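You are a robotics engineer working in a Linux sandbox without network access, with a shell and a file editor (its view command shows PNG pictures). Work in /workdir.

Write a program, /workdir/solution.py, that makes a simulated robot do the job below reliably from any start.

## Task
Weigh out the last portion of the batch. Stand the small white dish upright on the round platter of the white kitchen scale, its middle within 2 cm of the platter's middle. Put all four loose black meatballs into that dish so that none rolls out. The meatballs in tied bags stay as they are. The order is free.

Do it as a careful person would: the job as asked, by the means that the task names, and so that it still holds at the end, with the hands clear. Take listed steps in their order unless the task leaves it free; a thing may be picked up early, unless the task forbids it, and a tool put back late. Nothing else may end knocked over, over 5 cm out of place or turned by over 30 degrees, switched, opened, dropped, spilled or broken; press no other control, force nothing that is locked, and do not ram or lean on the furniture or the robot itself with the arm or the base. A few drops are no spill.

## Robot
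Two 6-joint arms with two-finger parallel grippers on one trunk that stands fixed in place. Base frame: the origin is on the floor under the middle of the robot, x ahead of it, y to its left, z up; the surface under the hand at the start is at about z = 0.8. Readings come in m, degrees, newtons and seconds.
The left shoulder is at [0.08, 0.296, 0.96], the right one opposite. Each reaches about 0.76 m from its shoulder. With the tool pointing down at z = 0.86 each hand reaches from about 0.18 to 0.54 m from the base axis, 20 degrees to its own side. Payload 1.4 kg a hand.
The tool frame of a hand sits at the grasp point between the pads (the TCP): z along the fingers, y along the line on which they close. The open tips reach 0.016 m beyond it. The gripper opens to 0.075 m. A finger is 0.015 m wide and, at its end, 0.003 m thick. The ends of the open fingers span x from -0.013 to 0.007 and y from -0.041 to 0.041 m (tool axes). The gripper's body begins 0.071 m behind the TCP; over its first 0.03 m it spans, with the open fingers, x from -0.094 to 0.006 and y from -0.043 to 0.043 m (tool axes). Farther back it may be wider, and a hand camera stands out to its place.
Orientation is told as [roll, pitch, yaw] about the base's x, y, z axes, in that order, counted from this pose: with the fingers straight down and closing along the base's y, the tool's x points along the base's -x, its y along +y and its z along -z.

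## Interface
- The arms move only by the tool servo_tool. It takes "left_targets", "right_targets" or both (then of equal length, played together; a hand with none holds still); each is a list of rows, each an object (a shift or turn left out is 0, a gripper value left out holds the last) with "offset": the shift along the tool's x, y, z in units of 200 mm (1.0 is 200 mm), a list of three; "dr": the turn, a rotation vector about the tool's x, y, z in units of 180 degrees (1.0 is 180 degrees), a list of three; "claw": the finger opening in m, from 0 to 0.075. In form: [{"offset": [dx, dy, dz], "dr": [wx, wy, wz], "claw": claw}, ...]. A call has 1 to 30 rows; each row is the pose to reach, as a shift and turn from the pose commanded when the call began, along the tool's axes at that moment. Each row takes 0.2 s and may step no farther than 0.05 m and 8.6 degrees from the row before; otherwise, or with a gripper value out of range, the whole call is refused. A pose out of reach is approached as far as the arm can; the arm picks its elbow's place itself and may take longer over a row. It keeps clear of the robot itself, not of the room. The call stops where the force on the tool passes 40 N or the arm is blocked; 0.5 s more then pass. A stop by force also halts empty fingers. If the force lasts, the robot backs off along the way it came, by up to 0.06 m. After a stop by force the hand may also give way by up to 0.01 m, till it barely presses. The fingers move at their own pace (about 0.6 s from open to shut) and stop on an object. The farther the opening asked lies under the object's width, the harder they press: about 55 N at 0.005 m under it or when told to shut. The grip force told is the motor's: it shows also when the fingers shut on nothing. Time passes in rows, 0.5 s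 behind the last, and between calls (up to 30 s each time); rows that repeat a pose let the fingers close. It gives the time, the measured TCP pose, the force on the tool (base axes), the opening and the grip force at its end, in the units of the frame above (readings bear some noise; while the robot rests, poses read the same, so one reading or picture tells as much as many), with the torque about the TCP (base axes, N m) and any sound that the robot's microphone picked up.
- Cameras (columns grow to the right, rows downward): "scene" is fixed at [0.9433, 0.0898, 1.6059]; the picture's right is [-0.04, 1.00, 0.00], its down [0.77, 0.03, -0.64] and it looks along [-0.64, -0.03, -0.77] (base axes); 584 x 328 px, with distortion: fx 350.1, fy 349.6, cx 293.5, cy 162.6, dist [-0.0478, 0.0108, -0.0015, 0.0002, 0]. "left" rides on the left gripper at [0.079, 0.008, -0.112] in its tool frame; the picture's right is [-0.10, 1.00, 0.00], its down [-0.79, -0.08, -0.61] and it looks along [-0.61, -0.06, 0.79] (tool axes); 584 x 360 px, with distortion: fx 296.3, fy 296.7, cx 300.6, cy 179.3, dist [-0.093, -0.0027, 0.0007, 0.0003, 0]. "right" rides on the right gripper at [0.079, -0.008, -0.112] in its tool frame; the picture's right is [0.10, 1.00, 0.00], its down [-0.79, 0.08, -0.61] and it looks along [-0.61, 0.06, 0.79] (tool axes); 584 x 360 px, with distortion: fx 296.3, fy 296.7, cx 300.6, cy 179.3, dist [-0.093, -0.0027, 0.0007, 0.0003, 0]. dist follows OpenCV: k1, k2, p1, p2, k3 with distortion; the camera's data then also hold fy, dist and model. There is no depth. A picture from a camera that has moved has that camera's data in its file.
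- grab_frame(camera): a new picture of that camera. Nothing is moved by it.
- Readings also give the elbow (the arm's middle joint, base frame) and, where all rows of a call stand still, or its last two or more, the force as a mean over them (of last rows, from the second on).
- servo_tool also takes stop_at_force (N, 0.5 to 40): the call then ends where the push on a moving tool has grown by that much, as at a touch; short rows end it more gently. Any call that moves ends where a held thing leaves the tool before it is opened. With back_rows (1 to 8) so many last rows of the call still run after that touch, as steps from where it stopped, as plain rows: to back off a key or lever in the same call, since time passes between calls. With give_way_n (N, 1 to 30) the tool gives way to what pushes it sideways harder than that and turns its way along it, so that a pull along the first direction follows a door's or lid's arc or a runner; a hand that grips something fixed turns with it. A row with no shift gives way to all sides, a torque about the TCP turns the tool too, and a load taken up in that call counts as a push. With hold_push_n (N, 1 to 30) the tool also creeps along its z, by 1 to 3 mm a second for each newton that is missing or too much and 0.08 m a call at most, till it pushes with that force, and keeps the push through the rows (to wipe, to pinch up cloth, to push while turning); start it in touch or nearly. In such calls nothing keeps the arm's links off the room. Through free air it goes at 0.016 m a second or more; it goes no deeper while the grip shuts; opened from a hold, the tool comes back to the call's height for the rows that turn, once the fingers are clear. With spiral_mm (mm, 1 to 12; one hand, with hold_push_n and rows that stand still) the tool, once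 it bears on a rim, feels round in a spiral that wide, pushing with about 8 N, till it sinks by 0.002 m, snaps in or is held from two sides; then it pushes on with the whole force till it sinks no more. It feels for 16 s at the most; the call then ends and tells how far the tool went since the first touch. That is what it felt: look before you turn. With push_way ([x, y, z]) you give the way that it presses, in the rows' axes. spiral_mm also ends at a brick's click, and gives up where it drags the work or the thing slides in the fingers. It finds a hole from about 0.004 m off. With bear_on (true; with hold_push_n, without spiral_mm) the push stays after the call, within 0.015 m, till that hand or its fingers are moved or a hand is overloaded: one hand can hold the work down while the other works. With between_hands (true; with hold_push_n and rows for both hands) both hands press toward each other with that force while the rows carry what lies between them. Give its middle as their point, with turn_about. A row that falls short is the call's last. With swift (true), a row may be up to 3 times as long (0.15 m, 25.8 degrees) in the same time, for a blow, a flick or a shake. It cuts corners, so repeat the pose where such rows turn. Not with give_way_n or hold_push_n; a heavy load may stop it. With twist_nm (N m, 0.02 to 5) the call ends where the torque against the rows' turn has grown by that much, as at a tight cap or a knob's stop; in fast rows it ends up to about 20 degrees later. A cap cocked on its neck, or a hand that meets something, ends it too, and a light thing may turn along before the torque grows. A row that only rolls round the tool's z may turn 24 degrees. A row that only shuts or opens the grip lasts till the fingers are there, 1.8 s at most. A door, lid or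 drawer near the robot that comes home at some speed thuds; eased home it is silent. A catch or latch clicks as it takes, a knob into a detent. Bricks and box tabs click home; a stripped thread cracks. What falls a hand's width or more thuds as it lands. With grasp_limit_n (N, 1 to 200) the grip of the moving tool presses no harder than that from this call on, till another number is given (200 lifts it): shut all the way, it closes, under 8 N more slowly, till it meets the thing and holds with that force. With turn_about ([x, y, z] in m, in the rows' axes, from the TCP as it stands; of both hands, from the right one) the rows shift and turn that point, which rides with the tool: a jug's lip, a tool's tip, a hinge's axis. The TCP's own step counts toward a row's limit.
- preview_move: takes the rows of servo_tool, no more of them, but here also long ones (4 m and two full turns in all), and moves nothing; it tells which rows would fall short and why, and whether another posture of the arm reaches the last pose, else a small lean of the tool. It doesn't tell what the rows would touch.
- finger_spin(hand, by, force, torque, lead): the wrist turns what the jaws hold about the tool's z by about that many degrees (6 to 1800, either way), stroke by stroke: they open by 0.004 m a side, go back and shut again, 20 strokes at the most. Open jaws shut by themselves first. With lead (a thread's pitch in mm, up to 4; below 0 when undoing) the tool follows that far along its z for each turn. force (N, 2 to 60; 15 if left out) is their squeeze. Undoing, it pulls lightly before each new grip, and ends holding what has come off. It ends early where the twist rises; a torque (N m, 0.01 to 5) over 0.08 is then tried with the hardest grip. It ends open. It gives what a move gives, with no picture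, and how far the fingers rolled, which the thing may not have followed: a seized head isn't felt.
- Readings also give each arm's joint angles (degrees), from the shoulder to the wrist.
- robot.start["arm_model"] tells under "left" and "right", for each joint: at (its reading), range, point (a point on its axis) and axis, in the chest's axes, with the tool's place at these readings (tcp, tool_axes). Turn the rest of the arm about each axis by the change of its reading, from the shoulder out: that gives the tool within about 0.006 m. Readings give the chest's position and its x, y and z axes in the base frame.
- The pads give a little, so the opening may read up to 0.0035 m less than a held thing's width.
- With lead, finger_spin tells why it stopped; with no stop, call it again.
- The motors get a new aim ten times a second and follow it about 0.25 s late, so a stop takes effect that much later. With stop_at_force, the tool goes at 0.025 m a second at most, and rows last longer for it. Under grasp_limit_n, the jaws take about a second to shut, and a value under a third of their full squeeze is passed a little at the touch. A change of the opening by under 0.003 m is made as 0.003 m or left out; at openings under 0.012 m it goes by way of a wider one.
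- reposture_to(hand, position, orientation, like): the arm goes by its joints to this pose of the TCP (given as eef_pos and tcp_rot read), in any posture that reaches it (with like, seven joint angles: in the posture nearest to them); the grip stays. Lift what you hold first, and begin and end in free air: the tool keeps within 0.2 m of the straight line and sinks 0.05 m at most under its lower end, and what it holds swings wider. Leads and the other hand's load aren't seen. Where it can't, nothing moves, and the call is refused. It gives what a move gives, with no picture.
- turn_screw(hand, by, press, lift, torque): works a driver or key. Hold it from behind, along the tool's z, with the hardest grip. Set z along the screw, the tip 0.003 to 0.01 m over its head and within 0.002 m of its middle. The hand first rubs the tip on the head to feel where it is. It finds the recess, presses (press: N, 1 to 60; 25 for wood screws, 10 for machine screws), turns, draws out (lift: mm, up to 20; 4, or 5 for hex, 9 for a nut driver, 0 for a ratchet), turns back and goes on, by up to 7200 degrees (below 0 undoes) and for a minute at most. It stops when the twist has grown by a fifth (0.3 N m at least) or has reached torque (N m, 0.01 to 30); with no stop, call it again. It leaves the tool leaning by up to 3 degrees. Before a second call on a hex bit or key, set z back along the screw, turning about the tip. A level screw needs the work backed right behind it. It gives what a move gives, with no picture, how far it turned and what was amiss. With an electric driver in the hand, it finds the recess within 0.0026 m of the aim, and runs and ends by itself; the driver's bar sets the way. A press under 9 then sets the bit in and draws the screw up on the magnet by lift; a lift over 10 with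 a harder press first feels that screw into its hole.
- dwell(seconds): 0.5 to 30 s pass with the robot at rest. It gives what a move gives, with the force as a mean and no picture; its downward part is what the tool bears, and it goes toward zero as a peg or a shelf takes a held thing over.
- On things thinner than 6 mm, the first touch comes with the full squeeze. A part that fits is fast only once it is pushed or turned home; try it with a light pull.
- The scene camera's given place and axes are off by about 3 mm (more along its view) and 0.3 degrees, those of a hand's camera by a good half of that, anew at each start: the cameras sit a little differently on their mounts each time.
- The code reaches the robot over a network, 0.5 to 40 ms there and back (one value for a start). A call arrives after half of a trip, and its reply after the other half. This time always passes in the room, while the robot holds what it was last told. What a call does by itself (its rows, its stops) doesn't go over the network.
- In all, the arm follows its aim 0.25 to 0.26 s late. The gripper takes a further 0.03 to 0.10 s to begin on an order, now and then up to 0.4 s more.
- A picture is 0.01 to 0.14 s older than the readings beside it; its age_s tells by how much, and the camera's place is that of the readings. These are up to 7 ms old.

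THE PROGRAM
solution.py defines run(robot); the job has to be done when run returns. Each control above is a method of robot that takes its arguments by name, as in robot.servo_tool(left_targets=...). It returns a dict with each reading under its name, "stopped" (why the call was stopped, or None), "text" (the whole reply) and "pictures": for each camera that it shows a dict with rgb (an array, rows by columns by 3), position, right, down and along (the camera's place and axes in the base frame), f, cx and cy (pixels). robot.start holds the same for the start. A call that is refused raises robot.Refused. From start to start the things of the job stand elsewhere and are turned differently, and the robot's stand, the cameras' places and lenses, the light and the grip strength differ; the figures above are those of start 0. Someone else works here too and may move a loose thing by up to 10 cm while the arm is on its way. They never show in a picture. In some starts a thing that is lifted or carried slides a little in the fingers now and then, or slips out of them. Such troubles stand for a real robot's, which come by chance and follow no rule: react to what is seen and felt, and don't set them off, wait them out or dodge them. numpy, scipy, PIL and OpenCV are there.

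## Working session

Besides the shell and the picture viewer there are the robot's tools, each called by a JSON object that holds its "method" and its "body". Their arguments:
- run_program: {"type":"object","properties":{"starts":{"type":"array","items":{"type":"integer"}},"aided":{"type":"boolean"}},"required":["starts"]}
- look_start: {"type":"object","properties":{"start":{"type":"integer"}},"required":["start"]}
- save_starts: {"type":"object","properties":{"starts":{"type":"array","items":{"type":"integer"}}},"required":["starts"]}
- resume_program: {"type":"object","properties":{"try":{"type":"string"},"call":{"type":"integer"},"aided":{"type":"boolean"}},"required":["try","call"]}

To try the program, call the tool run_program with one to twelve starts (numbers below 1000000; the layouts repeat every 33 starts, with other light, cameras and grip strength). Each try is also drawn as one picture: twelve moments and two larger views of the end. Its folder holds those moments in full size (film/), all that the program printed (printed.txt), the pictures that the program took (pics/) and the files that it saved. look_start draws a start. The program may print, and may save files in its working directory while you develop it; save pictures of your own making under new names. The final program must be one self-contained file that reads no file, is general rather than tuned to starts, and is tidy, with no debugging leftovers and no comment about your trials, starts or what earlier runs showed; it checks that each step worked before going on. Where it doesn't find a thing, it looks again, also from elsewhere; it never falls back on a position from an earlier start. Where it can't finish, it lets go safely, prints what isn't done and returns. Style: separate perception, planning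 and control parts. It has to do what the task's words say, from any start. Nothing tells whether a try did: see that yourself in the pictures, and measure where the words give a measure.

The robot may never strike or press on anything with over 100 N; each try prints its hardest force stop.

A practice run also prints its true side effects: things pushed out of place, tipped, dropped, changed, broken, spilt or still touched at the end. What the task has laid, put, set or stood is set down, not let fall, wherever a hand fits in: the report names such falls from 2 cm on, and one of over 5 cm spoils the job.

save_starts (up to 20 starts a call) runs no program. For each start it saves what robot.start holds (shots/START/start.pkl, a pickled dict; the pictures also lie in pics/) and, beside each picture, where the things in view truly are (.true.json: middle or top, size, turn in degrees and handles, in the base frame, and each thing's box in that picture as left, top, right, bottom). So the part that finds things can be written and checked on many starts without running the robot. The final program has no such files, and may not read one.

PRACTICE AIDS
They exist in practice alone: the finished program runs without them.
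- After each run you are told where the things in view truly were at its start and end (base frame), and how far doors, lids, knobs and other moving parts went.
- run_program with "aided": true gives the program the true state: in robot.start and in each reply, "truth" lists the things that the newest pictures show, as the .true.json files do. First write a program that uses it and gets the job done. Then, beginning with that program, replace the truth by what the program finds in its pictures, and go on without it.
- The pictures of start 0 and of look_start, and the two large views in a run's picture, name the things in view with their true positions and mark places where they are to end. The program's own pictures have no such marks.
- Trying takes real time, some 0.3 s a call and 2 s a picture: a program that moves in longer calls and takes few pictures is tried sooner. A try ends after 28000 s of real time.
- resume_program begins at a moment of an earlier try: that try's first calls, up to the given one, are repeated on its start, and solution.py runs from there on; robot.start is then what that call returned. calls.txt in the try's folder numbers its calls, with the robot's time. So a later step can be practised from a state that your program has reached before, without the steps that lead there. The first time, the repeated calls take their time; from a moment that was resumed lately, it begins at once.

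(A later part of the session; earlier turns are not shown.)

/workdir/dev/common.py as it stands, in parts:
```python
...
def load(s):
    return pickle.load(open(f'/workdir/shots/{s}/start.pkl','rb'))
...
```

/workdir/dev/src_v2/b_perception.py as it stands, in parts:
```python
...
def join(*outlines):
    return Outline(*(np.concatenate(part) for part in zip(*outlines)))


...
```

```bash
cd /workdir/dev; cat src/f_job.py debug_tail.py show.py mkres.py
```

```text
# =========================================================================== job

# A thing in the fingers: its points, its origin and its upright in the tool frame, and where it was taken.
Load = namedtuple('Load', 'name points origin upright home')


class Job:
    """Looks, does the next step, checks it, and repeats."""

    STEP_LIMIT = 8
    DISH_FORCE = 30

    def __init__(self, robot):
        self.arm, self.other_arm = Arm(robot, 'left'), Arm(robot, 'right')
        self.eyes = Eyes(robot, self.arm, self.other_arm)
        self.load = None
        self.loose, self.served = [], NO_POINTS
        self.delivered = self.setbacks = 0

    @property
    def estimate(self):
        return self.eyes.estimate

    def planner(self, without=()):
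        balls = [*self.loose, *to_base(self.estimate['dish'], self.served)]
        if self.holds('dish'):
            balls, without = self.loose, ['dish']
        return Planner(self.estimate.arm(), self.arm.joints, Obstacles(self.estimate, balls, without))

    def tool(self):
        return self.estimate.arm().forward(self.arm.joints)

    def holds(self, name):
        return self.load is not None and self.load.name == name

    # ---- moves

    def travel(self, goal):
        points = np.vstack([hand_points(self.arm.opening), self.load.points if self.load else NO_POINTS])
        self.arm.follow(self.planner().transit(goal, points), 0.016 if self.load else 0.028)

    def hover(self, thing, grip):
        self.travel(self.planner().joints_at(thing + grip.offset + grip.retreat, grip.axes))

    def slide(self, thing, grip, share):
        """Go along the grip's approach till that share of it is left."""
        self.arm.follow(self.planner().line(thing + grip.offset + share * grip.retreat), 0.008)

    def land(self, thing, grip):
        """Go to the end of the grip's approach without pushing on against anything; give what is still missing."""
        for share in (0.009 / np.linalg.norm(grip.retreat), 0, 0):
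            self.slide(thing, grip, share)
            miss = np.linalg.norm(thing + grip.offset + share * grip.retreat - self.tool()[0])
            if miss > 0.008 or (share == 0 and miss < 0.003):
                break
        return np.linalg.norm(thing + grip.offset - self.tool()[0])

    def rise(self, height, way=UP, blocked=False):
        self.arm.follow(self.planner().rise(height * way), 0.01, blocked)

    def open_to(self, opening):
        if abs(opening - self.arm.opening) > 0.003:
            self.arm.set_fingers(opening)

    def park_other_arm(self):
        planner = Planner(self.other_arm.kinematics, self.other_arm.joints, Obstacles(self.estimate))
        lifted = planner.rise(max(PARKING[2] - planner.tcp[2], 0.01) * UP)
        self.other_arm.follow(np.array([*lifted, planner.joints_at(PARKING, tool_axes(-25, 0))]), 0.03)

    # ---- looking

    def lookouts(self):
        yield np.array([0.36, 0.15, TABLE]), 0.22
        for name, along, distance in (('dish', 0, 0.1), ('tray', -0.09, 0.15)):
            if name in self.estimate.known:
                yield to_base(self.estimate[name], np.array([along, 0, 0.02])), distance
        for x, y in ((0.45, -0.08), (0.3, 0.34), (0.3, 0.0), (0.5, 0.3)):
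            yield np.array([x, y, TABLE]), 0.22

    def survey(self):
        """Look from one place after another till the things are found, and a loose ball if one is left."""
        self.estimate.known.discard('ball')
        counted = False
        for place, distance in self.lookouts():
            self.travel(self.planner().lookout(place, distance))
            self.open_to(FULLY_OPEN)
            sights = [self.eyes.look(camera, search=True) for camera in ('scene', 'left')]
            if not self.estimate.known >= {'scale', 'tray', 'dish'}:
                continue
            self.loose = self.eyes.balls(sights, 'tray')
            if not counted:
                self.served, counted = self.eyes.balls_in_dish(sights[0], BALL_COUNT - len(self.loose)), True
            if not self.loose and min(len(self.served), self.delivered) < BALL_COUNT:
                self.loose = self.eyes.balls(sights, 'elsewhere')
                if not self.loose:
                    continue
            return
        if not counted:
            raise Setback('the scale, the tray or the dish is not to be seen')

    def confirm(self, name):
        """Look again, and give up the step if the thing is in sight and isn't where it was."""
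        missed = False
        for camera in ('left', 'scene'):
            sight = self.eyes.look(camera, hidden=self.load.points if self.holds('ball') else NO_POINTS)
            if name in sight.seen:
                return
            missed |= name in sight.missed
        if missed:
            raise Setback(f'the {name} is not where it was')

    def platter(self):
        return to_base(self.estimate['scale'], PLATTER_HEIGHT * UP)

    def dish_is_placed(self, slack):
        offset = self.estimate['dish'][:3] - self.platter()
        return np.linalg.norm(offset[:2]) < slack and abs(offset[2]) < 0.01

    # ---- taking a thing

    def reach_for(self, name, plan):
        """Bring the open fingers round a thing, and look at it twice on the way."""
        grip = plan()
        self.open_to(grip.opening)
        self.hover(self.estimate[name][:3], grip)
        self.confirm(name)
        grip = plan()
        self.open_to(grip.opening)
        self.hover(self.estimate[name][:3], grip)
        self.slide(self.estimate[name][:3], grip, 0.42)
        self.confirm(name)
        if self.land(self.estimate[name][:3], grip) > 0.006:
            raise Setback(f'something is in the way of the fingers at the {name}')
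        return grip

    def note_load(self, name, points, home):
        """Note how a thing with these points of its own lies in the fingers."""
        (tcp, axes), pose = self.tool(), self.estimate[name]
        self.load = Load(name, (to_base(pose, points) - tcp) @ axes, (pose[:3] - tcp) @ axes, axes_of(pose)[:, 2] @ axes, home)

    def load_origin(self):
        tcp, axes = self.tool()
        return tcp + axes @ self.load.origin

    def let_go(self, opening):
        self.load = None
        self.arm.set_fingers(opening)

    # ---- the dish

    def take_dish(self):
        grip = self.reach_for('dish', lambda: self.planner(['dish']).take_dish(self.estimate['dish'], self.platter()))
        self.arm.shut(self.DISH_FORCE)
        if self.arm.opening > 0.0065:
            self.arm.set_fingers(0.018)
            self.slide(self.estimate['dish'][:3], grip, 0.06)
            self.arm.shut(self.DISH_FORCE)
        self.note_load('dish', dish_points(), self.estimate['dish'][:3])
        self.rise(0.025)
        self.measure_dish_in_hand()

    def measure_dish_in_hand(self):
        tilt = np.cross(UP, self.tool()[1] @ self.load.upright)
        tilt = unit(tilt) * np.degrees(np.arcsin(np.linalg.norm(tilt)))
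        self.estimate.place('dish', np.array([*self.load_origin(), *tilt[:2], 0]), Estimate.IN_HAND)
        sight = self.eyes.look('left')
        if 'dish' not in sight.seen:
            raise Setback('the dish is not seen in the fingers')
        self.note_load('dish', dish_points(), self.load.home)

    def stand_dish(self, goal):
        """Stand the held dish on the goal, which is asked for anew after each look."""
        self.hover(goal(), self.planner().set_dish(goal(), self.estimate['dish']))
        self.measure_dish_in_hand()
        grip = self.planner().set_dish(goal(), self.estimate['dish'])
        self.hover(goal(), grip)
        self.slide(goal(), grip, 0.4)
        if self.land(goal(), grip) > 0.012:
            raise Setback('something is in the way of the dish')
        self.estimate.place('dish', standing(*self.load_origin()[:2], goal()[2]))
        self.let_go(grip.opening)
        self.rise(0.045, -grip.axes[:, 2])

    # ---- the balls

    def take_ball(self):
        self.estimate.place('ball', standing(*self.loose.pop(self.setbacks % len(self.loose))))
        self.reach_for('ball', lambda: self.planner().take_ball(self.estimate['ball'][:3]))
        self.estimate.known.discard('ball')
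        if not self.arm.pinch(0.031, 0.021):
            raise Setback('no meatball is between the fingers')
        self.note_load('ball', ball_points(), self.estimate['ball'][:3])
        self.load = self.load._replace(origin=self.load.origin * [1, 0, 1])
        self.rise(0.055)
        self.check_ball_in_hand()

    def check_ball_in_hand(self):
        if not self.arm.grips():
            raise Slip('the meatball has slipped out of the fingers')

    def serve_ball(self):
        grip = self.planner().serve_ball(self.estimate['dish'], self.served[:3], self.load.origin, self.arm.opening + 0.001)
        self.hover(self.estimate['dish'][:3], grip._replace(retreat=1.3 * grip.retreat))
        for share in (0.5, None):
            self.check_ball_in_hand()
            self.confirm('dish')
            if share:
                self.slide(self.estimate['dish'][:3], grip, share)
        self.land(self.estimate['dish'][:3], grip)
        self.check_ball_in_hand()
        centre = to_local(self.estimate['dish'], self.load_origin())
        if np.linalg.norm(centre[:2]) > DISH_RADIUS - BALL_RADIUS or centre[2] > DISH_HEIGHT + 1.5 * BALL_RADIUS:
            raise Setback('the meatball does not get into the dish')
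        self.let_go(grip.opening)
        self.delivered += 1
        self.slide(self.estimate['dish'][:3], grip, 1)

    # ---- setbacks

    def put_back(self):
        """Set the load down where it was taken."""
        home = self.load.home
        if self.holds('dish'):
            self.stand_dish(lambda: home)
            return
        grip = self.planner().take_ball(home + 0.002 * UP)
        self.hover(home, grip)
        self.slide(home, grip, 0.4)
        self.land(home + 0.002 * UP, grip)
        self.let_go(grip.opening)

    def lower_load(self):
        """Let go of the load as low as it gets where it is."""
        for _ in range(3):
            planner = self.planner()
            points = np.vstack([hand_points(self.arm.opening), self.load.points])
            room = planner.obstacles.room(planner.tcp[None], planner.axes[None], points)[0]
            self.arm.follow(planner.line(planner.tcp - max(room - 0.002, 0) * UP), 0.008)
        self.let_go(self.arm.opening + 0.012)

    def withdraw(self):
        """Take the hand up into free air."""
        if not self.load:
            self.open_to(max(self.arm.opening, 0.02))
        self.rise(np.clip(TABLE + 0.1 - self.tool()[0][2], 0.01, 0.02 if self.holds('dish') else 0.1), blocked=True)

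    def attempt(self, step):
        """Do a step, and tell whether it worked."""
        try:
            step()
            return True
        except Setback as setback:
            print(f'Setback: {setback}.')
            if isinstance(setback, Slip):
                self.load = None
            return False

    def recover(self):
        self.setbacks += 1
        self.attempt(self.withdraw)
        if self.load:
            for step in (self.put_back, self.lower_load, lambda: self.let_go(self.arm.opening + 0.012)):
                if self.load:
                    self.attempt(step)
            self.attempt(self.withdraw)

    # ---- the whole

    def move_dish(self):
        self.take_dish()
        self.stand_dish(self.platter)

    def move_ball(self):
        self.take_ball()
        self.serve_ball()

    def next_step(self):
        if not self.dish_is_placed(0.016 if len(self.served) else 0.011):
            return self.move_dish
        return self.move_ball if self.loose else None

    def report(self):
        undone = []
        if not (self.estimate.known >= {'scale', 'dish'} and self.dish_is_placed(0.02)):
            undone.append("the dish is not seen in the middle of the scale's platter")
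        if self.loose or len(self.served) < BALL_COUNT:
            undone.append(f'only {len(self.served)} of the {BALL_COUNT} meatballs are seen in the dish')
        print(f"Not done: {'; '.join(undone)}." if undone else 'Done: the dish stands on the platter with all the meatballs.')

    def run(self):
        self.attempt(self.park_other_arm)
        for steps_left in range(self.STEP_LIMIT, -1, -1):
            if self.attempt(self.survey):
                step = self.next_step()
                if step is None or not steps_left:
                    break
                if self.attempt(step):
                    continue
            self.recover()
        self.report()


def run(robot):
    Job(robot).run()


# ---- practice-only logging
import pickle as _pk, time as _time, traceback as _tb
np.set_printoptions(precision=1, suppress=True, linewidth=200)
_LOG, _PICS, _NOW = [], [], {'t': 0, 'truth': {}}
def _say(*a): _LOG.append('%6.1f ' % _NOW['t'] + ' '.join(str(x) for x in a))
def _truth(r):
    if 'truth' in r:
        T = {}
        for t in r['truth']: T.setdefault(t['name'], []).append(t)
        _NOW['truth'] = T
def _wrap(cls, name, after=None, before=None):
    f = getattr(cls, name)
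    def g(self, *a, **k):
        if before: before(self, *a, **k)
        r = f(self, *a, **k)
        if after: after(self, r, *a, **k)
        return r
    setattr(cls, name, g)
def _sent(self, r, rows, **o):
    _NOW['t'] = r['time']; _NOW['n'] = _NOW.get('n', 0) + 1
    extra = [l for l in r['text'].split('\n') if l and not l.startswith(('time', 'left_', 'right_', 'chest', 'left joints allow', 'right joints allow', 'truth'))]
    if (extra or r['stopped']) and 'claw' not in rows[0]: _say('TEXT', r['stopped'], str(extra)[:400])
    if 'claw' in rows[0]: _say('  claw %.3f -> %.4f grip %s' % (rows[0]['claw'], self.opening, r[self.hand + '_grip_force']))
    _NOW['F'] = r[self.hand + '_contact_force']
def _moved(self, r, path, *a, **k):
    _say('  move', self.hand, self.kinematics.forward(self.joints)[0] * 1e3, 'miss', (self.kinematics.forward(self.joints)[0] - self.kinematics.forward(path[-1])[0]) * 1e3, 'F', _NOW['F'], 'open %.4f sq %.1f' % (self.opening, self.squeeze), 'sag', self.aim - self.joints)
def _landed(self, r, thing, grip):
    _say('  LANDED', (self.tool()[0] - thing - grip.offset) * 1e3, 'ang %.1f' % angle_between(self.tool()[1], grip.axes), 'F', _NOW['F'])
def _indish(self, r, sight, *a):
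    _say('  in dish', np.round(r[:, :2] * 1e3).astype(int).tolist())
    for P in _PICS[-2:]:
        if P['free'] is sight.camera.free: P['balls'] += list(to_base(self.estimate['dish'], r))
def _prelook(self, camera, **k):
    _NOW['pre'] = self.estimate.arm().forward(self.arm.joints); _NOW['st'] = self.estimate.state.copy(); _NOW['fits'] = []
def _looked(self, sight, camera, **k):
    E = self.estimate; p, R = E.arm().forward(self.arm.joints); p0, R0 = _NOW['pre']
    th = ' '.join('%s%s' % (n[0], np.round((E[n][:3] - _NOW['st'][E.ROWS[n]][:3]) * 1e3, 1).tolist()) for n in ('dish', 'ball') if n in sight.seen)
    _say('LOOK #%d' % (len(_PICS)), camera, 'arm', (p - p0) * 1e3, '%.1fdeg' % np.degrees(np.linalg.norm(rotvec_of(R @ R0.T))), th, ' / '.join(' '.join('%s%.2f' % (n[0], x) for n, x in f.items()) for f in _NOW['fits'] if f), 'MISSED %s' % sight.missed if sight.missed else '')
    _PICS.append(dict(camera=camera, picture=_NOW['pic'], q=self.arm.joints.copy(), opening=self.arm.opening, free=sight.camera.free, mount=self.mount, state=E.state.copy(), cov=E.cov.copy(), known=set(E.known), t=_NOW['t'], truth=_NOW['truth'], balls=[], step=_NOW.get('step')))
def _balls(self, r, sights, place, *a):
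    _say('  balls', place, [np.round(b * 1e3).astype(int).tolist() for b in r])
    for P in _PICS[-2:]: P['balls'] += list(r)
def _planned(name):
    def f(self, g, thing, *a):
        p = np.asarray(thing)[:3] + g.offset
        room = min(self.obstacles.room((p + k * g.retreat)[None], g.axes[None], hand_points(g.opening))[0] for k in (0, .15, .35, .65))
        if name == 'serve_ball': _say('  spot', (g.offset + g.axes @ a[1]) * 1e3, 'held', a[1] * 1e3)
        _say('  plan', name, 'at', np.asarray(thing)[:3] * 1e3, 'off', g.offset * 1e3, 'tilt %.0f lean %.0f open %.0f room %.1f' % (np.degrees(np.arccos(-g.axes[2, 2])), np.degrees(np.arcsin(g.axes[2, 1])), g.opening * 1e3, room * 1e3), 'q', self.kinematics.inverse(p, g.axes)[0].round())
    return f
_wrap(Arm, 'send', _sent); _wrap(Arm, 'follow', _moved); _wrap(Job, 'land', _landed); _wrap(Eyes, 'balls_in_dish', _indish)
_wrap(Eyes, 'look', _looked, _prelook); _wrap(Eyes, 'balls', _balls)
_wrap(Estimate, 'fitted', lambda s, r, *a: _NOW.setdefault('fits', []).append(r[1]))
for _n in ('take_ball', 'serve_ball', 'take_dish', 'set_dish'): _wrap(Planner, _n, _planned(_n))
for _n in ('survey', 'take_dish', 'stand_dish', 'take_ball', 'serve_ball', 'recover', 'put_back', 'lower_load'):
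    _wrap(Job, _n, None, lambda s, *a, _n=_n, **k: (_NOW.update(step=_n), _say('==', _n, 'call', _NOW.get('n', 0))))
_wrap(Arm, 'pinch', lambda s, r, *a: _say('  PINCHED', r, '%.4f' % s.opening, 'dq', s.joints - _NOW['q0']), lambda s, *a: _NOW.update(q0=s.joints))
_wrap(Job, 'measure_dish_in_hand', lambda s, r: _say('  in hand', s.load.origin * 1e3, 'up', s.load.upright * 100, 'tilt', s.estimate['dish'][3:5], 'foot', s.estimate['dish'][:3] * 1e3))
_attempt = Job.attempt
def _attempted(self, step):
    def logged():
        try: step()
        except Setback as e:
            _say('SETBACK', e, '<', ' '.join(f.name for f in _tb.extract_tb(e.__traceback__) if f.name not in ('g', 'logged'))); raise
    return _attempt(self, logged)
Job.attempt = _attempted
_run = run
class _Robot:
    def __init__(s, robot): s.r = robot
    def __getattr__(s, n): return getattr(s.r, n)
    def dwell(s, seconds):
        r = s.r.dwell(seconds=seconds); _NOW['n'] = _NOW.get('n', 0) + 1; _NOW['t'] = r['time']; _say('  settled %.4f grip %s' % (r['left_opening'], r['left_grip_force'])); return r
    def grab_frame(s, camera):
        r = s.r.grab_frame(camera=camera); _NOW['pic'] = r['pictures'][camera]; _NOW['n'] = _NOW.get('n', 0) + 1; _truth(r); return r
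def run(robot):
    t = _time.time()
    try:
        _run(_Robot(robot))
    except BaseException:
        _say(_tb.format_exc()); raise
    finally:
        _say('real %.0f s, cpu %.0f s' % (_time.time() - t, _time.process_time()))
        open('dbg.txt', 'w').write('\n'.join(_LOG) + '\n')
        for P in _PICS: P['picture'] = dict(P['picture'], rgb=cv2.imencode('.png', P['picture']['rgb'])[1]); P['free'] = cv2.imencode('.png', P['free'])[1]
        _pk.dump(({k: v for k, v in robot.start.items() if k != 'pictures'}, _PICS), open('pics.pkl', 'wb'))
import sys,glob
from common import *
exec(source('abc'))
def read(run):
    import os
    d=f'/workdir/runs/{run}' if os.path.isdir(f'/workdir/runs/{run}') else glob.glob(f'/workdir/runs/{run}*')[0]; st,P=pickle.load(open(d+'/pics.pkl','rb'))
    for p in P: p['picture']['rgb']=cv2.imdecode(p['picture']['rgb'],1); p['free']=cv2.imdecode(p['free'],0)
    return st,P
def restore(st,p):
    E=Estimate(Kinematics(st,'left')); E.state=p['state'].copy(); E.cov=p['cov'].copy(); E.known=set(p['known'])
    v=View(p['picture'],p['q'] if p['camera']=='left' else None); v.free=p['free']
    if p['camera']=='left':
        t,A=E.kinematics.forward(p['q']); v=v.placed(*p.get('mount',((v.position-t)@A,A.T@v.axes)))
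    return E,v
if __name__=='__main__':
    st,P=read(sys.argv[1]); ims=[]; raw='raw' in sys.argv
    for i in [int(a) for a in sys.argv[2:] if a.lstrip('-').isdigit()]:
        p=P[i]; E,v=restore(st,p); im=p['picture']['rgb'].copy() if raw or not E.known else overlay(p['picture']['rgb'],E,v,sorted(E.known),1,extra=p['balls'])
        cv2.putText(im,f"{i} {p['step']}",(3,im.shape[0]-6),0,.5,(255,255,0),1); ims.append(im)
    save('a.png',grid(ims,3 if len(ims)>4 else 2))
"""mkres.py RUN DELIVERED : write x_res.py, a hook that lets the program take over in a resumed try"""
import pickle,sys,json,numpy as np
st,_=pickle.load(open(f'/workdir/runs/{sys.argv[1]}/pics.pkl','rb'))
keep={k:st[k] for k in ('arm_model','chest axes','chest position')}
open('x_res.py','w').write(f'''
_init = Job.__init__
def _init2(self, robot):
    robot.start = dict({keep!r}, **{{k: v for k, v in robot.r.start.items() if k not in ('arm_model', 'pictures')}})
    robot.start['pictures'] = robot.grab_frame('left')['pictures']
    _init(self, robot); self.delivered = {sys.argv[2]}
Job.__init__ = _init2
Job.park_other_arm = lambda self: None
''')
```

```bash
cd /workdir/runs; ls | tail -50 | tr '\n' ' '; echo; ls 057_start32; cat 057_start32/printed.txt; head -c 1500 057_start32/calls.txt; ls 057_start32/pics | head -20; cat ../dev/common.py
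```

```text
053_start23 053_start5 054_start14 054_start17 054_start23 054_start5 055_start23 056_start23 057_start23 057_start26 057_start27 057_start28 057_start29 057_start30 057_start31 057_start32 058_start32 059_start32 060_start32 061_start32 062_start32 063_start7 064_start7 065_start7 066_start7 067_start32 068_start32 069_start7 070_start25 070_start32 070_start7 071_start32 072_start32 073_start7 074_start32 075_start7 076_start7 077_start32 078_start32 079_start32 080_start32 081_start32 082_start32 083_start32 084_start32 085_start32 086_start32 087_start7 088_start7 089_start32 
calls.txt
dbg.txt
film
film.png
pics
pics.pkl
printed.txt
solution.py
Setback: the ball is not where it was.
Done: the dish stands on the platter with all the meatballs.
1 2.8 s servo_tool
2 4.8 s servo_tool
3 4.8 s grab_frame
4 6.7 s grab_frame
5 8.7 s servo_tool
6 10.6 s servo_tool
7 10.6 s grab_frame
8 12.2 s servo_tool
9 13.9 s servo_tool
10 13.9 s grab_frame
11 15.5 s servo_tool
12 16.6 s servo_tool
13 18.8 s servo_tool
14 20.1 s dwell
15 21.6 s servo_tool
16 21.6 s grab_frame
17 26.0 s servo_tool
18 26.0 s grab_frame
19 27.5 s servo_tool
20 29.0 s servo_tool
21 29.9 s servo_tool
22 31.1 s servo_tool
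23 32.0 s servo_tool
24 33.9 s servo_tool
25 37.3 s servo_tool
26 38.5 s servo_tool
27 38.5 s grab_frame
28 39.0 s grab_frame
29 41.3 s servo_tool
30 44.2 s servo_tool
31 44.2 s grab_frame
32 45.8 s servo_tool
33 47.7 s servo_tool
34 47.7 s grab_frame
35 49.4 s servo_tool
36 50.5 s servo_tool
37 51.4 s servo_tool
38 52.4 s servo_tool
39 53.1 s servo_tool
40 54.3 s servo_tool
41 55.1 s servo_tool
42 56.3 s servo_tool
43 57.5 s servo_tool
44 58.6 s dwell
45 59.6 s dwell
46 60.8 s servo_tool
47 62.0 s servo_tool
48 62.8 s servo_tool
49 63.8 s dwell
50 64.8 s dwell
51 65.8 s servo_tool
52 66.5 s servo_tool
53 67.7 s servo_tool
54 68.8 s dwell
55 69.8 s dwell
56 71.9 s servo_tool
57 77.3 s servo_tool
58 77.3 s grab_frame
59 79.4 s servo_tool
60 79.5 s grab_frame
61 80.8 s servo_tool
62 81.9 s servo_tool
63 82.8 s servo_tool
64 85.2 s servo_tool
65 88.2 s servo_tool
66 89.1 s servo_tool
67 89.1 s grab_frame
68 89.2 s grab_frame
69 93.6 s servo_tool
70 96.9 s servo_tool
71 97.0 s grab_frame
72 100.8 s servo_tool
73 103.1 s servo_tool
74 103.1 s gra000_left.json
000_left.png
000_right.json
000_right.png
000_scene.json
000_scene.png
003_scene.json
003_scene.png
004_left.json
004_left.png
008_left.json
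008_left.png
011_left.json
011_left.png
018_left.json
018_left.png
021_left.json
021_left.png
032_scene.json
032_scene.png
import pickle, json, numpy as np, cv2
def load(s):
    return pickle.load(open(f'/workdir/shots/{s}/start.pkl','rb'))
def truth(s):
    out={}
    for c in ('scene','left','right'):
        for t in json.load(open(f'/workdir/shots/{s}/pics/000_{c}.true.json'))['things']:
            out[(t['name'],tuple(t['centre']))]=t
    return list(out.values())
def save(name,rgb): cv2.imwrite('/workdir/view/'+name,np.ascontiguousarray(rgb[...,::-1]))
def grid(ims,nc):
    h=max(i.shape[0] for i in ims); w=max(i.shape[1] for i in ims)
    nr=(len(ims)+nc-1)//nc
    G=np.zeros((nr*h,nc*w,3),np.uint8)
    for k,i in enumerate(ims):
        G[k//nc*h:k//nc*h+i.shape[0],k%nc*w:k%nc*w+i.shape[1]]=i
    return G
def zoom(im,box,k,gain=1.0):
    c=im[box[1]:box[3],box[0]:box[2]].astype(np.float32)
    return np.clip(cv2.resize(c,None,fx=k,fy=k,interpolation=cv2.INTER_CUBIC)*gain,0,255).astype(np.uint8)
def things(s):
    T=truth(s); g=lambda n:[np.array(t['centre']) for t in T if t['name']==n]
    pl=g('scale platter')[0]
    return dict(dish=g('dip dish')[0]+[0,0,.015],platter=pl+[0,0,.004],balls=np.array(g('black meatball')),tray=pl+[.194,.26,.015])
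def ticks(im,box,k,step=20):
    for x in range(-(-box[0]//step)*step,box[2],step):
        X=int((x-box[0]+.5)*k); cv2.line(im,(X,0),(X,im.shape[0]),(0,160,255),1); cv2.putText(im,str(x),(X+2,12),0,.4,(255,255,0),1)
    for y in range(-(-box[1]//step)*step,box[3],step):
        Y=int((y-box[1]+.5)*k); cv2.line(im,(0,Y),(im.shape[1],Y),(0,160,255),1); cv2.putText(im,str(y),(2,Y-2),0,.4,(255,255,0),1)
    return im
def source(parts='ab'):
    import glob
    return '\n'.join(open(f).read() for f in sorted(glob.glob('/workdir/dev/src/*.py')) if f.split('/')[-1][0] in parts)
def overlay(rgb,E,view,names,k=2,box=None,gain=1.0,extra=()):
    cam,P,_=E.edges(view,names); uv=cam.project(P); vis=E.in_sight(cam,P)
    box=box or (0,0,rgb.shape[1],rgb.shape[0]); box=[int(max(0,b)) for b in box]
    rgb=rgb.copy(); edge=cv2.morphologyEx(view.free,cv2.MORPH_GRADIENT,np.ones((2,2)))>0; rgb[edge]=(0,90,200)
    im=zoom(rgb,box,k,gain)
    for p,v in zip((uv-box[:2]+.5)*k-.5,vis):
        if abs(p).max()<5000: cv2.circle(im,tuple(np.round(p).astype(int)),1,(0,255,0) if v else (255,0,0),-1)
    for e in extra:
        p=(cam.project(e)-box[:2]+.5)*k-.5
        if abs(p).max()<5000: cv2.circle(im,tuple(np.round(p).astype(int)),int(cam.scale(e)*.013*k),(255,255,0),1)
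    return im
```

```bash
cd /workdir; python3 - <<'E'
import json,glob
f=sorted(glob.glob('shots/32/**/*.true.json',recursive=True))
print(f)
for x in f:
    if 'scene' in x:
        for t in json.load(open(x)): print(t)
E
```

```text
['shots/32/pics/000_left.true.json', 'shots/32/pics/000_right.true.json', 'shots/32/pics/000_scene.true.json']
time_s
things
```

```bash
cd /workdir; python3 - <<'E'
import json,glob
for t in json.load(open('shots/32/pics/000_scene.true.json'))['things']: print(t)
E
```

```text
{'name': 'dip dish', 'centre': [0.344, 0.16, 0.815], 'size': [0.085, 0.083, 0.03], 'yaw': 142.0, 'tilt': 0, 'foot_top_z': [0.8, 0.83], 'box': [290, 151, 322, 177]}
{'name': 'scale platter', 'centre': [0.465, -0.08, 0.834], 'size': [0.139, 0.139, 0.008], 'yaw': -90.0, 'tilt': 0, 'foot_top_z': [0.83, 0.838], 'box': [232, 217, 296, 274]}
{'name': 'black meatball', 'centre': [0.546, 0.17, 0.814], 'size': [0.029, 0.026, 0.026], 'yaw': -14.0, 'tilt': 0, 'foot_top_z': [0.801, 0.828], 'box': [360, 204, 372, 216]}
{'name': 'black meatball', 'centre': [0.575, 0.115, 0.814], 'size': [0.029, 0.023, 0.026], 'yaw': -173.0, 'tilt': 0, 'foot_top_z': [0.801, 0.827], 'box': [353, 225, 366, 236]}
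{'name': 'black meatball', 'centre': [0.539, 0.229, 0.814], 'size': [0.028, 0.024, 0.026], 'yaw': 145.0, 'tilt': 0, 'foot_top_z': [0.801, 0.827], 'box': [373, 190, 384, 202]}
{'name': 'black meatball', 'centre': [0.588, 0.226, 0.815], 'size': [0.027, 0.025, 0.026], 'yaw': -56.0, 'tilt': 0, 'foot_top_z': [0.801, 0.828], 'box': [389, 202, 400, 214]}
{'name': 'light key', 'centre': [0.349, -0.136, 0.828], 'handles': [[0.349, -0.136, 0.829]], 'moves': 'slides', 'axis': [0.0, 0.0, -1.0], 'now': -0.0, 'shut_open': [0.0, 0.001], 'box': [211, 224, 217, 229]}
{'name': 'tare key', 'centre': [0.349, -0.114, 0.828], 'handles': [[0.349, -0.114, 0.829]], 'moves': 'slides', 'axis': [0.0, 0.0, -1.0], 'now': -0.0, 'shut_open': [0.0, 0.001], 'box': [219, 219, 225, 224]}
{'name': 'power key', 'centre': [0.349, -0.092, 0.828], 'handles': [[0.349, -0.092, 0.829]], 'moves': 'slides', 'axis': [0.0, 0.0, -1.0], 'now': -0.0, 'shut_open': [0.0, 0.001], 'box': [227, 214, 232, 219]}
{'name': 'kitchen scale', 'centre': [0.43, -0.08, 0.816], 'size': [0.159, 0.228, 0.032], 'yaw': -90.0, 'tilt': 0, 'foot_top_z': [0.8, 0.832], 'box': [201, 191, 300, 282]}
{'name': 'tied meatball bag', 'centre': [0.662, -0.267, 0.839], 'size': [0.113, 0.065, 0.078], 'yaw': -90.0, 'tilt': 0, 'foot_top_z': [0.8, 0.878]}
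{'name': 'zip bag of flour', 'centre': [0.543, -0.53, 0.828], 'size': [0.079, 0.117, 0.008], 'yaw': -76.0, 'tilt': 0, 'foot_top_z': [0.824, 0.832]}
{'name': 'zip bag of flour', 'centre': [0.551, -0.536, 0.82], 'size': [0.079, 0.117, 0.008], 'yaw': -83.0, 'tilt': 0, 'foot_top_z': [0.816, 0.824]}
{'name': 'zip bag of flour', 'centre': [0.559, -0.542, 0.812], 'size': [0.079, 0.117, 0.008], 'yaw': -93.0, 'tilt': 0, 'foot_top_z': [0.808, 0.816]}
{'name': 'pack of plastic bags', 'centre': [0.669, -0.413, 0.811], 'size': [0.158, 0.309, 0.022], 'yaw': -92.0, 'tilt': 0, 'foot_top_z': [0.8, 0.822]}
{'name': 'zip bag of flour', 'centre': [0.567, -0.546, 0.804], 'size': [0.079, 0.117, 0.008], 'yaw': -86.0, 'tilt': 0, 'foot_top_z': [0.8, 0.808]}
```

View /workdir/runs/057_start32/film.png

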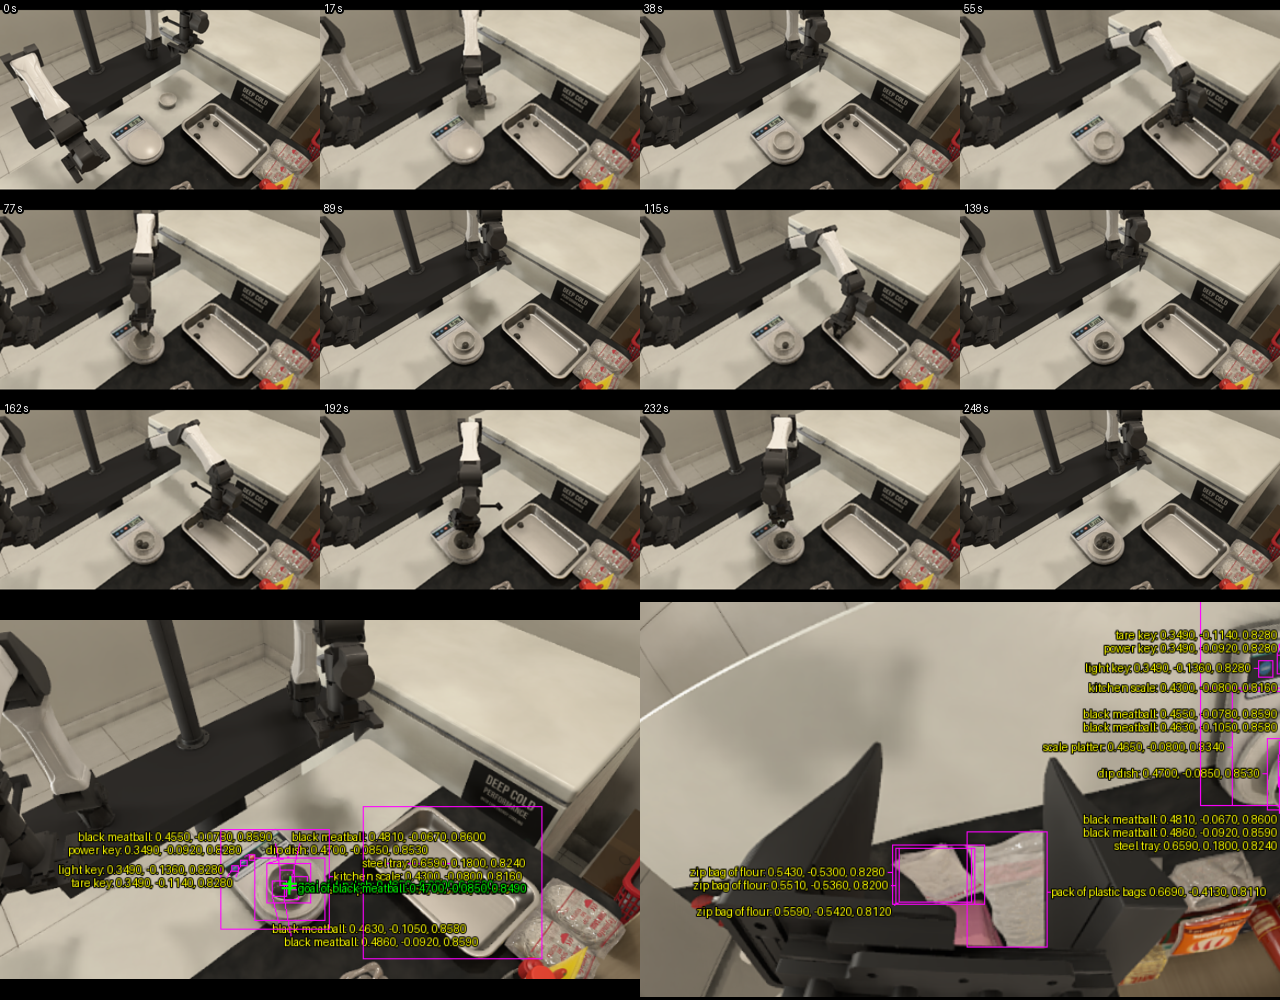

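```bash
cd /workdir/dev; cat t_end.py; python3 t_end.py 2>&1 | tail -70
```

```text
import glob,pickle,sys,numpy as np
for pat in sys.argv[1:]:
  for d in sorted(glob.glob(f'/workdir/runs/{pat}*')):
    try: st,P=pickle.load(open(d+'/pics.pkl','rb'))
    except Exception: continue
    T=[p['truth'] for p in P if p['camera']=='scene' and len(p['truth'].get('black meatball',[]))==4]
    if not T or 'dip dish' not in T[-1]: continue
    T=T[-1]; c=np.array(T['dip dish'][0]['centre'])
    print(d.split('/')[-1].replace('start',''),'dish t%d'%T['dip dish'][0]['tilt'],' '.join('r%.0f z%.0f t%d f%.0f|'%(np.hypot(*(np.array(b['centre'])-c)[:2])*1e3,(b['centre'][2]-c[2])*1e3,b['tilt'],(b['foot_top_z'][0]-.838)*1e3) for b in T['black meatball']))
```

```bash
cd /workdir/runs/057_start32; grep -n "^.\{7\}==\|balls tray\|plan take_ball\|SETBACK" dbg.txt | cut -c1-170
```

```text
2:   2.8 == survey call 1
6:   4.8   balls tray [[586, 229, 815], [572, 117, 815], [544, 173, 815], [536, 232, 814]]
8:   4.8 == take_dish call 4
25:  21.6 == stand_dish call 16
38:  33.9 == survey call 24
43:  38.5   balls tray [[586, 227, 814], [572, 116, 814], [543, 171, 814], [536, 230, 814]]
45:  38.5 == take_ball call 28
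46:  38.5   plan take_ball at [585.8 226.9 814.5] off [-4.   3.1  7.7] tilt 21 lean 0 open 44 room 6.9 q [  7.  65.  41.  61.  80. -31.]
50:  44.2   plan take_ball at [585.7 228.5 814.4] off [-4.   3.1  7.7] tilt 21 lean 0 open 44 room 6.8 q [  7.  65.  42.  60.  80. -31.]
78:  71.9 == serve_ball call 56
90:  85.2 == survey call 64
95:  89.1   balls tray [[572, 115, 814], [544, 171, 815], [537, 229, 814]]
97:  89.1 == take_ball call 68
98:  89.1   plan take_ball at [572.2 114.6 814.5] off [-1.3  6.8  6.1] tilt 36 lean 0 open 44 room 5.8 q [ 14.  67.  40.  61.  59. -63.]
102:  96.9   plan take_ball at [573.6 115.1 814.5] off [-1.4  7.1  5.7] tilt 39 lean 0 open 44 room 5.1 q [ 12.  65.  43.  58.  55. -63.]
121: 118.2 == serve_ball call 87
133: 134.1 == survey call 95
138: 139.0   balls tray [[543, 171, 815], [536, 229, 814]]
140: 139.0 == take_ball call 99
141: 139.0   plan take_ball at [543.3 170.6 814.5] off [-3.7  1.   8.4] tilt 12 lean 0 open 44 room 7.9 q [15. 65. 40. 67. 90. -1.]
145: 143.3   plan take_ball at [539.4 170.3 814.3] off [-3.7  1.   8.4] tilt 12 lean 0 open 44 room 7.6 q [15. 63. 47. 64. 90. -2.]
150: 146.6 SETBACK the ball is not where it was < move_ball take_ball reach_for confirm
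151: 146.6 == recover call 106
153: 149.3 == survey call 107
158: 152.8   balls tray [[544, 171, 814], [538, 229, 815]]
160: 152.8 == take_ball call 111
161: 152.8   plan take_ball at [537.5 228.7 814.5] off [-3.4 -0.1  8.6] tilt 9 lean 0 open 44 room 6.3 q [ 8. 61. 49. 65. 92.  8.]
165: 157.2   plan take_ball at [537.1 229.2 814.5] off [-3.4 -0.1  8.6] tilt 9 lean 0 open 44 room 5.8 q [ 8. 62. 46. 68. 92.  8.]
190: 181.8 == serve_ball call 136
202: 197.5 == survey call 144
207: 201.6   balls tray [[545, 170, 814]]
209: 201.6 == take_ball call 148
210: 201.6   plan take_ball at [544.6 170.5 814.5] off [-3.7  1.   8.4] tilt 12 lean 0 open 44 room 7.9 q [15. 65. 41. 67. 90. -1.]
215: 206.0   plan take_ball at [544.9 170.3 814.5] off [-4.1  1.1  8.2] tilt 15 lean 0 open 44 room 7.5 q [15. 61. 49. 60. 89. -2.]
237: 227.1 == serve_ball call 171
253: 244.2 == survey call 183
258: 247.9   balls tray []
```

```bash
cd /workdir/dev; cat > t_end2.py <<'E'
import glob,pickle,sys,numpy as np
for pat in sys.argv[1:]:
  for d in sorted(glob.glob(f'/workdir/runs/{pat}*')):
    try: st,P=pickle.load(open(d+'/pics.pkl','rb'))
    except Exception: continue
    T=[p['truth'] for p in P if p['camera']=='scene' and len(p['truth'].get('black meatball',[]))==4]
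    if not T or 'dip dish' not in T[-1]: continue
    T=T[-1]; D=T['dip dish'][0]; c=np.array(D['centre']); a=np.radians(D['yaw']); R=np.array([[np.cos(a),np.sin(a)],[-np.sin(a),np.cos(a)]])
    B=[(np.array(b['centre'])-c) for b in T['black meatball']]
    if max(np.hypot(*b[:2]) for b in B)>.04: continue
    print(d.split('/')[-1].replace('start',''),' '.join('%3.0f,%3.0f z%2.0f t%3d|'%(*(R@o[:2]*1e3),o[2]*1e3,b['tilt']) for o,b in zip(B,T['black meatball'])), 'max %.0f'%max(np.abs(R@o[:2]).max()*1e3 for o in B))
E
python3 t_end2.py 010_ 033_ 052_ 057_ 070_
```

```text
010_0  -9,-13 z 6 t 39|  10, 17 z 6 t 42|  19, -9 z 5 t 55| -19, 11 z 6 t  2| max 19
010_12  18, -6 z 7 t  9| -14, 16 z 7 t 27|  -7,-13 z 6 t  0|  11, 19 z 6 t  1| max 19
010_25  -8,-19 z 6 t  0| -21,  0 z 6 t 45|  -3, 22 z 7 t 34|  18, -3 z 6 t  0| max 22
010_3 -14, 12 z 7 t 42|  13,-15 z 6 t  0|  15,  9 z 6 t 43| -18,-12 z 6 t  0| max 18
010_7  -8,-19 z 5 t 50|  15, -7 z 6 t 45|  11, 19 z 6 t  0| -16,  7 z 6 t 40| max 19
010_8 -12,-11 z 6 t  0|   9, 14 z 6 t  0| -17, 15 z 7 t 22|  13,-18 z 6 t 48| max 18
033_1  21,  1 z 8 t 20| -19,  8 z 7 t 31|  -3,-15 z 6 t  0|   2, 21 z 6 t  0| max 21
033_10  19, -0 z 6 t 37|   5,-20 z 6 t  0|   4, 20 z 6 t  3| -20,  1 z 6 t  0| max 20
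033_11  -3,-18 z 6 t 39|  18,  1 z 6 t  0|  -3, 20 z 6 t  0| -21,  0 z 6 t  2| max 21
033_13 -19, -5 z 7 t 32|   3,-22 z 6 t  3|  -2, 15 z 6 t  1|  17, -1 z 6 t 45| max 22
033_14  -4, 19 z 6 t  0| -22,  1 z 6 t  3|  16,  0 z 6 t  0|  -2,-20 z 6 t  4| max 22
033_2  -3,-19 z 6 t 39|  21, -2 z 6 t  4| -22,  0 z 6 t  2|  -0, 21 z 6 t  0| max 22
033_4  -2,-19 z 7 t 30|  21,  4 z 6 t  8| -21,  1 z 5 t 46|  -3, 20 z 6 t  0| max 21
033_5   2,-18 z 6 t  0|  -2, 19 z 5 t 69|  21,  4 z 6 t  0| -21,  2 z 6 t  0| max 21
033_6  18,  4 z 6 t 41| -22, -1 z 6 t 45|   3, 21 z 2 t107|  -3,-15 z 6 t 47| max 22
033_9  -5,-21 z 7 t 34|  14, -2 z 4 t 85| -20,  3 z 6 t 41|  -0, 19 z 7 t 16| max 21
052_16  13, 11 z 7 t 17| -14, 15 z 6 t  0|   9,-15 z 6 t  1| -16,-10 z 6 t  5| max 16
052_23 -16, 10 z 6 t 40|  12,-16 z 6 t 33|  12, 11 z 6 t  0| -13,-17 z 6 t  0| max 17
052_24  -2, 16 z 6 t  0|   8,-21 z 6 t  1| -18, -7 z 6 t  0|  21,  3 z 7 t  8| max 21
057_23 -13,-12 z 6 t 38| -14, 14 z 7 t 40|  11,-16 z 6 t  4|  13, 19 z 6 t 56| max 19
057_26 -12, -9 z 6 t 39|  12,  9 z 6 t 49| -15, 16 z 7 t 27|  13,-17 z 6 t  0| max 17
057_27  19,  4 z 7 t 40| -15, -5 z 6 t 39|   0, 21 z 7 t 28|   4,-20 z 6 t  0| max 21
057_28  18,  0 z 6 t 37|   2,-21 z 6 t  1| -16,  3 z 6 t  0|   2, 21 z 7 t 20| max 21
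057_29 -10,-17 z 7 t 32| -20,  5 z 6 t  0|  19, -7 z 6 t 46|   4, 20 z 6 t  0| max 20
057_30 -19, -1 z 6 t106|  -2, 19 z 6 t 40|  22,  2 z 6 t  0|   4,-17 z 6 t  0| max 22
057_31 -17, 11 z 6 t 63|  20, -6 z 6 t 46|  10, 19 z 6 t 46|  -2,-20 z 6 t  0| max 20
057_32  21,  1 z 7 t 13| -20, -5 z 5 t 49|   3,-17 z 6 t 46|  -3, 16 z 6 t  0| max 21
070_25  -7,-18 z 6 t  0|  19, -6 z 6 t  2|  -0, 22 z 7 t 13| -20,  5 z 6 t  0| max 22
070_32  11,-13 z 6 t 34| -15,-10 z 5 t 75|  13, 11 z 7 t 16| -13, 15 z 4 t154| max 15
070_7 -11, 14 z 6 t 39|  12, -8 z 6 t 45| -11,-19 z 7 t 24|  13, 17 z 6 t  0| max 19
```

```bash
cd /workdir/runs/057_start32; sed -n '160,208p' dbg.txt | cut -c1-190; cd ..; for r in 07[1-9]_start32 08?_start32 05[89]_start32 06?_start32; do echo "$r: $(tail -1 $r/calls.txt) first: $(head -1 $r/calls.txt | cut -c1-60) $(wc -l < $r/solution.py)"; done
```

```text
 152.8 == take_ball call 111
 152.8   plan take_ball at [537.5 228.7 814.5] off [-3.4 -0.1  8.6] tilt 9 lean 0 open 44 room 6.3 q [ 8. 61. 49. 65. 92.  8.]
 154.7   claw 0.044 -> 0.0439 grip 0.1
 157.2   move left [527.3 231.2 883.6] miss [3.1 1.  2.7] F [4.2, 0.2, 3.3] open 0.0439 sq 0.0 sag [ 0.1  0.1  0.6  0.2 -0.1  0.1]
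 157.2 LOOK #25 left arm [-2.5  0.3 -2.5] 0.5deg b[-0.4, 0.4, -0.0] b1.00 t0.80 
 157.2   plan take_ball at [537.1 229.2 814.5] off [-3.4 -0.1  8.6] tilt 9 lean 0 open 44 room 5.8 q [ 8. 62. 46. 68. 92.  8.]
 158.9   move left [522.9 228.4 880.9] miss [-3.3 -1.8 -2.6] F [-8.3, 1.8, -1.1] open 0.0439 sq 0.1 sag [-0.2 -0.4  0.4 -0.5 -0.   0. ]
 160.7   move left [531.8 231.2 847.1] miss [-0.1  0.8 -0.7] F [-3.3, 0.4, 1.3] open 0.0439 sq 0.1 sag [ 0.   0.3 -0.7  0.5  0.  -0.1]
 160.7 LOOK #26 left arm [-1.4  0.4 -1.2] 0.1deg b[-0.1, 0.0, -0.0] b1.00 t0.79 
 162.0   move left [536.1 229.6 831.8] miss [ 0.2 -0.4 -0. ] F [-6.8, 1.8, 0.3] open 0.0439 sq 0.0 sag [-0.  -0.7  1.2 -0.8 -0.  -0.1]
 163.2   move left [537.2 229.5 822.9] miss [-0.1 -0.6 -0.2] F [-2.4, 0.4, 1.1] open 0.0439 sq 0.0 sag [-0.1  0.2 -0.5  0.4 -0.  -0.2]
 163.2   LANDED [-0.1 -0.6 -0.1] ang 0.8 F [-2.4, 0.4, 1.1]
 164.1   claw 0.034 -> 0.0341 grip 0.1
 165.3   claw 0.032 -> 0.0309 grip 0.0
 166.0   claw 0.028 -> 0.0281 grip 0.1
 167.0   claw 0.032 -> 0.0320 grip 0.1
 168.2   claw 0.029 -> 0.0291 grip 0.1
 169.4   claw 0.027 -> 0.0260 grip 0.1
 170.2   claw 0.030 -> 0.0299 grip 0.1
 171.4   claw 0.027 -> 0.0270 grip 0.1
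 172.6   claw 0.024 -> 0.0242 grip 0.4
 173.6   settled 0.0242 grip 0.3
 174.7   settled 0.0242 grip 0.0
 175.4   claw 0.028 -> 0.0281 grip 0.0
 176.6   claw 0.026 -> 0.0252 grip 0.5
 177.6   claw 0.023 -> 0.0216 grip 3.0
 178.6   settled 0.0216 grip 2.2
 179.6   settled 0.0216 grip 3.1
 179.6   PINCHED True 0.0216 dq [-0.1  0.4 -0.5  0.2  0.   0. ]
 181.8   move left [536.6 229.9 878.2] miss [-1.  -0.4  2.1] F [8.7, -2.1, 1.4] open 0.0216 sq 2.6 sag [-0.   0.4 -0.6  0.2  0.2 -0. ]
 181.8 == serve_ball call 136
 181.8   spot [ 7.7 18.6 29.8] held [-1.9 -0.   7.6]
 181.8   plan serve_ball at [466.8 -81.2 838.6] off [ 7.4 23.7 35.9] tilt 27 lean 12 open 31 room 4.3 q [ 39.  57.  46.  60.  75. -64.]
 189.2   move left [478.4 -34.9 926.2] miss [-0.4  0.3  0.9] F [-0.4, 1.2, -0.5] open 0.0216 sq 2.7 sag [ 0.  -0.5  1.1 -0.9  0.1  0. ]
 189.2 LOOK #27 left arm [ 2.6  1.7 -1.4] 0.6deg d[-0.7, -3.4, 0.0] d0.95 s0.72 
 191.7   move left [478.5 -50.  891.2] miss [ 0.6 -0.3 -0.9] F [6.2, -3.7, 2.2] open 0.0216 sq 3.1 sag [ 0.1 -0.3  0.5 -0.2  0.3  0.1]
 191.7 LOOK #28 left arm [-0.2 -0.4  0.2] 0.1deg d[-0.5, -0.8, 0.0] d0.92 s0.75 
 193.1   move left [478.5 -53.8 880.2] miss [-0.1 -0.2  1.3] F [0.2, 1.2, 2.4] open 0.0216 sq 3.5 sag [ 0.1 -0.1  0.5 -0.3  0.3  0.2]
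 194.3   move left [478.9 -55.1 869.3] miss [-0.2  0.9 -0.9] F [-1.2, 0.4, 0.9] open 0.0216 sq 3.3 sag [ 0.1 -0.5  0.9 -0.8  0.2  0.1]
 194.3   LANDED [-0.2  0.9 -1. ] ang 0.3 F [-1.2, 0.4, 0.9]
 195.2   claw 0.031 -> 0.0307 grip 0.1
 197.5   move left [475.1 -44.4 911.7] miss [-1.  -0.4 -1.8] F [1.2, -1.7, -1.6] open 0.0307 sq 0.1 sag [-0.1 -0.5  0.4 -0.4 -0.2  0. ]
 197.5 == survey call 144
 200.5   move left [ 348.2  177.7 1020.9] miss [ 0.5 -0.2  1.5] F [4.6, -1.9, 3.2] open 0.0307 sq 0.1 sag [-0.2  0.2  0.1  0.1 -0.3 -0.1]
 201.6   claw 0.075 -> 0.0749 grip 0.0
 201.6 LOOK #29 scene arm [ 0.   0.1 -0.3] 0.1deg d[0.4, 3.9, 0.1] d0.97 s0.75 t0.72 
 201.6 LOOK #30 left arm [ 0.5 -2.2  2.1] 0.6deg d[1.9, -1.4, 0.1] f0.57 / d0.92 s0.68 t0.76 
 201.6   balls tray [[545, 170, 814]]
 201.6   in dish [[16, -8], [-4, -22], [10, 18]]
071_start32: 170 226.6 s dwell first: 1 2.8 s servo_tool 2
072_start32: 178 235.4 s dwell first: 1 2.8 s servo_tool 8
074_start32: 175 232.2 s dwell first: 1 2.8 s servo_tool 12
077_start32: 174 231.1 s dwell first: 1 2.8 s servo_tool 5
078_start32: 180 235.9 s grab_frame first: 1 2.8 s servo_tool 12
079_start32: 146 201.6 s servo_tool first: 1 2.8 s servo_tool 1460
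080_start32: 196 259.6 s grab_frame first: 1 2.8 s servo_tool 1460
081_start32: 194 260.4 s grab_frame first: 1 2.8 s servo_tool 1460
082_start32: 219 291.7 s grab_frame first: 1 2.8 s servo_tool 1460
083_start32: 147 195.3 s grab_frame first: 1 2.8 s servo_tool 8
084_start32: 190 253.5 s grab_frame first: 1 2.8 s servo_tool 1473
085_start32: 200 264.2 s grab_frame first: 1 2.8 s servo_tool 1473
086_start32: 215 276.7 s grab_frame first: 1 2.8 s servo_tool 1466
089_start32: 144 195.6 s servo_tool first: 1 2.8 s servo_tool 1475
058_start32: 100 140.7 s dwell first: 1 2.8 s servo_tool 2
059_start32: 147 203.1 s dwell first: 1 2.8 s servo_tool 2
060_start32: 174 234.4 s dwell first: 1 2.8 s servo_tool 2
061_start32: 137 183.3 s dwell first: 1 2.8 s servo_tool 2
062_start32: 139 190.8 s dwell first: 1 2.8 s servo_tool 2
067_start32: 173 233.4 s dwell first: 1 2.8 s servo_tool 2
068_start32: 174 234.6 s dwell first: 1 2.8 s servo_tool 8
```

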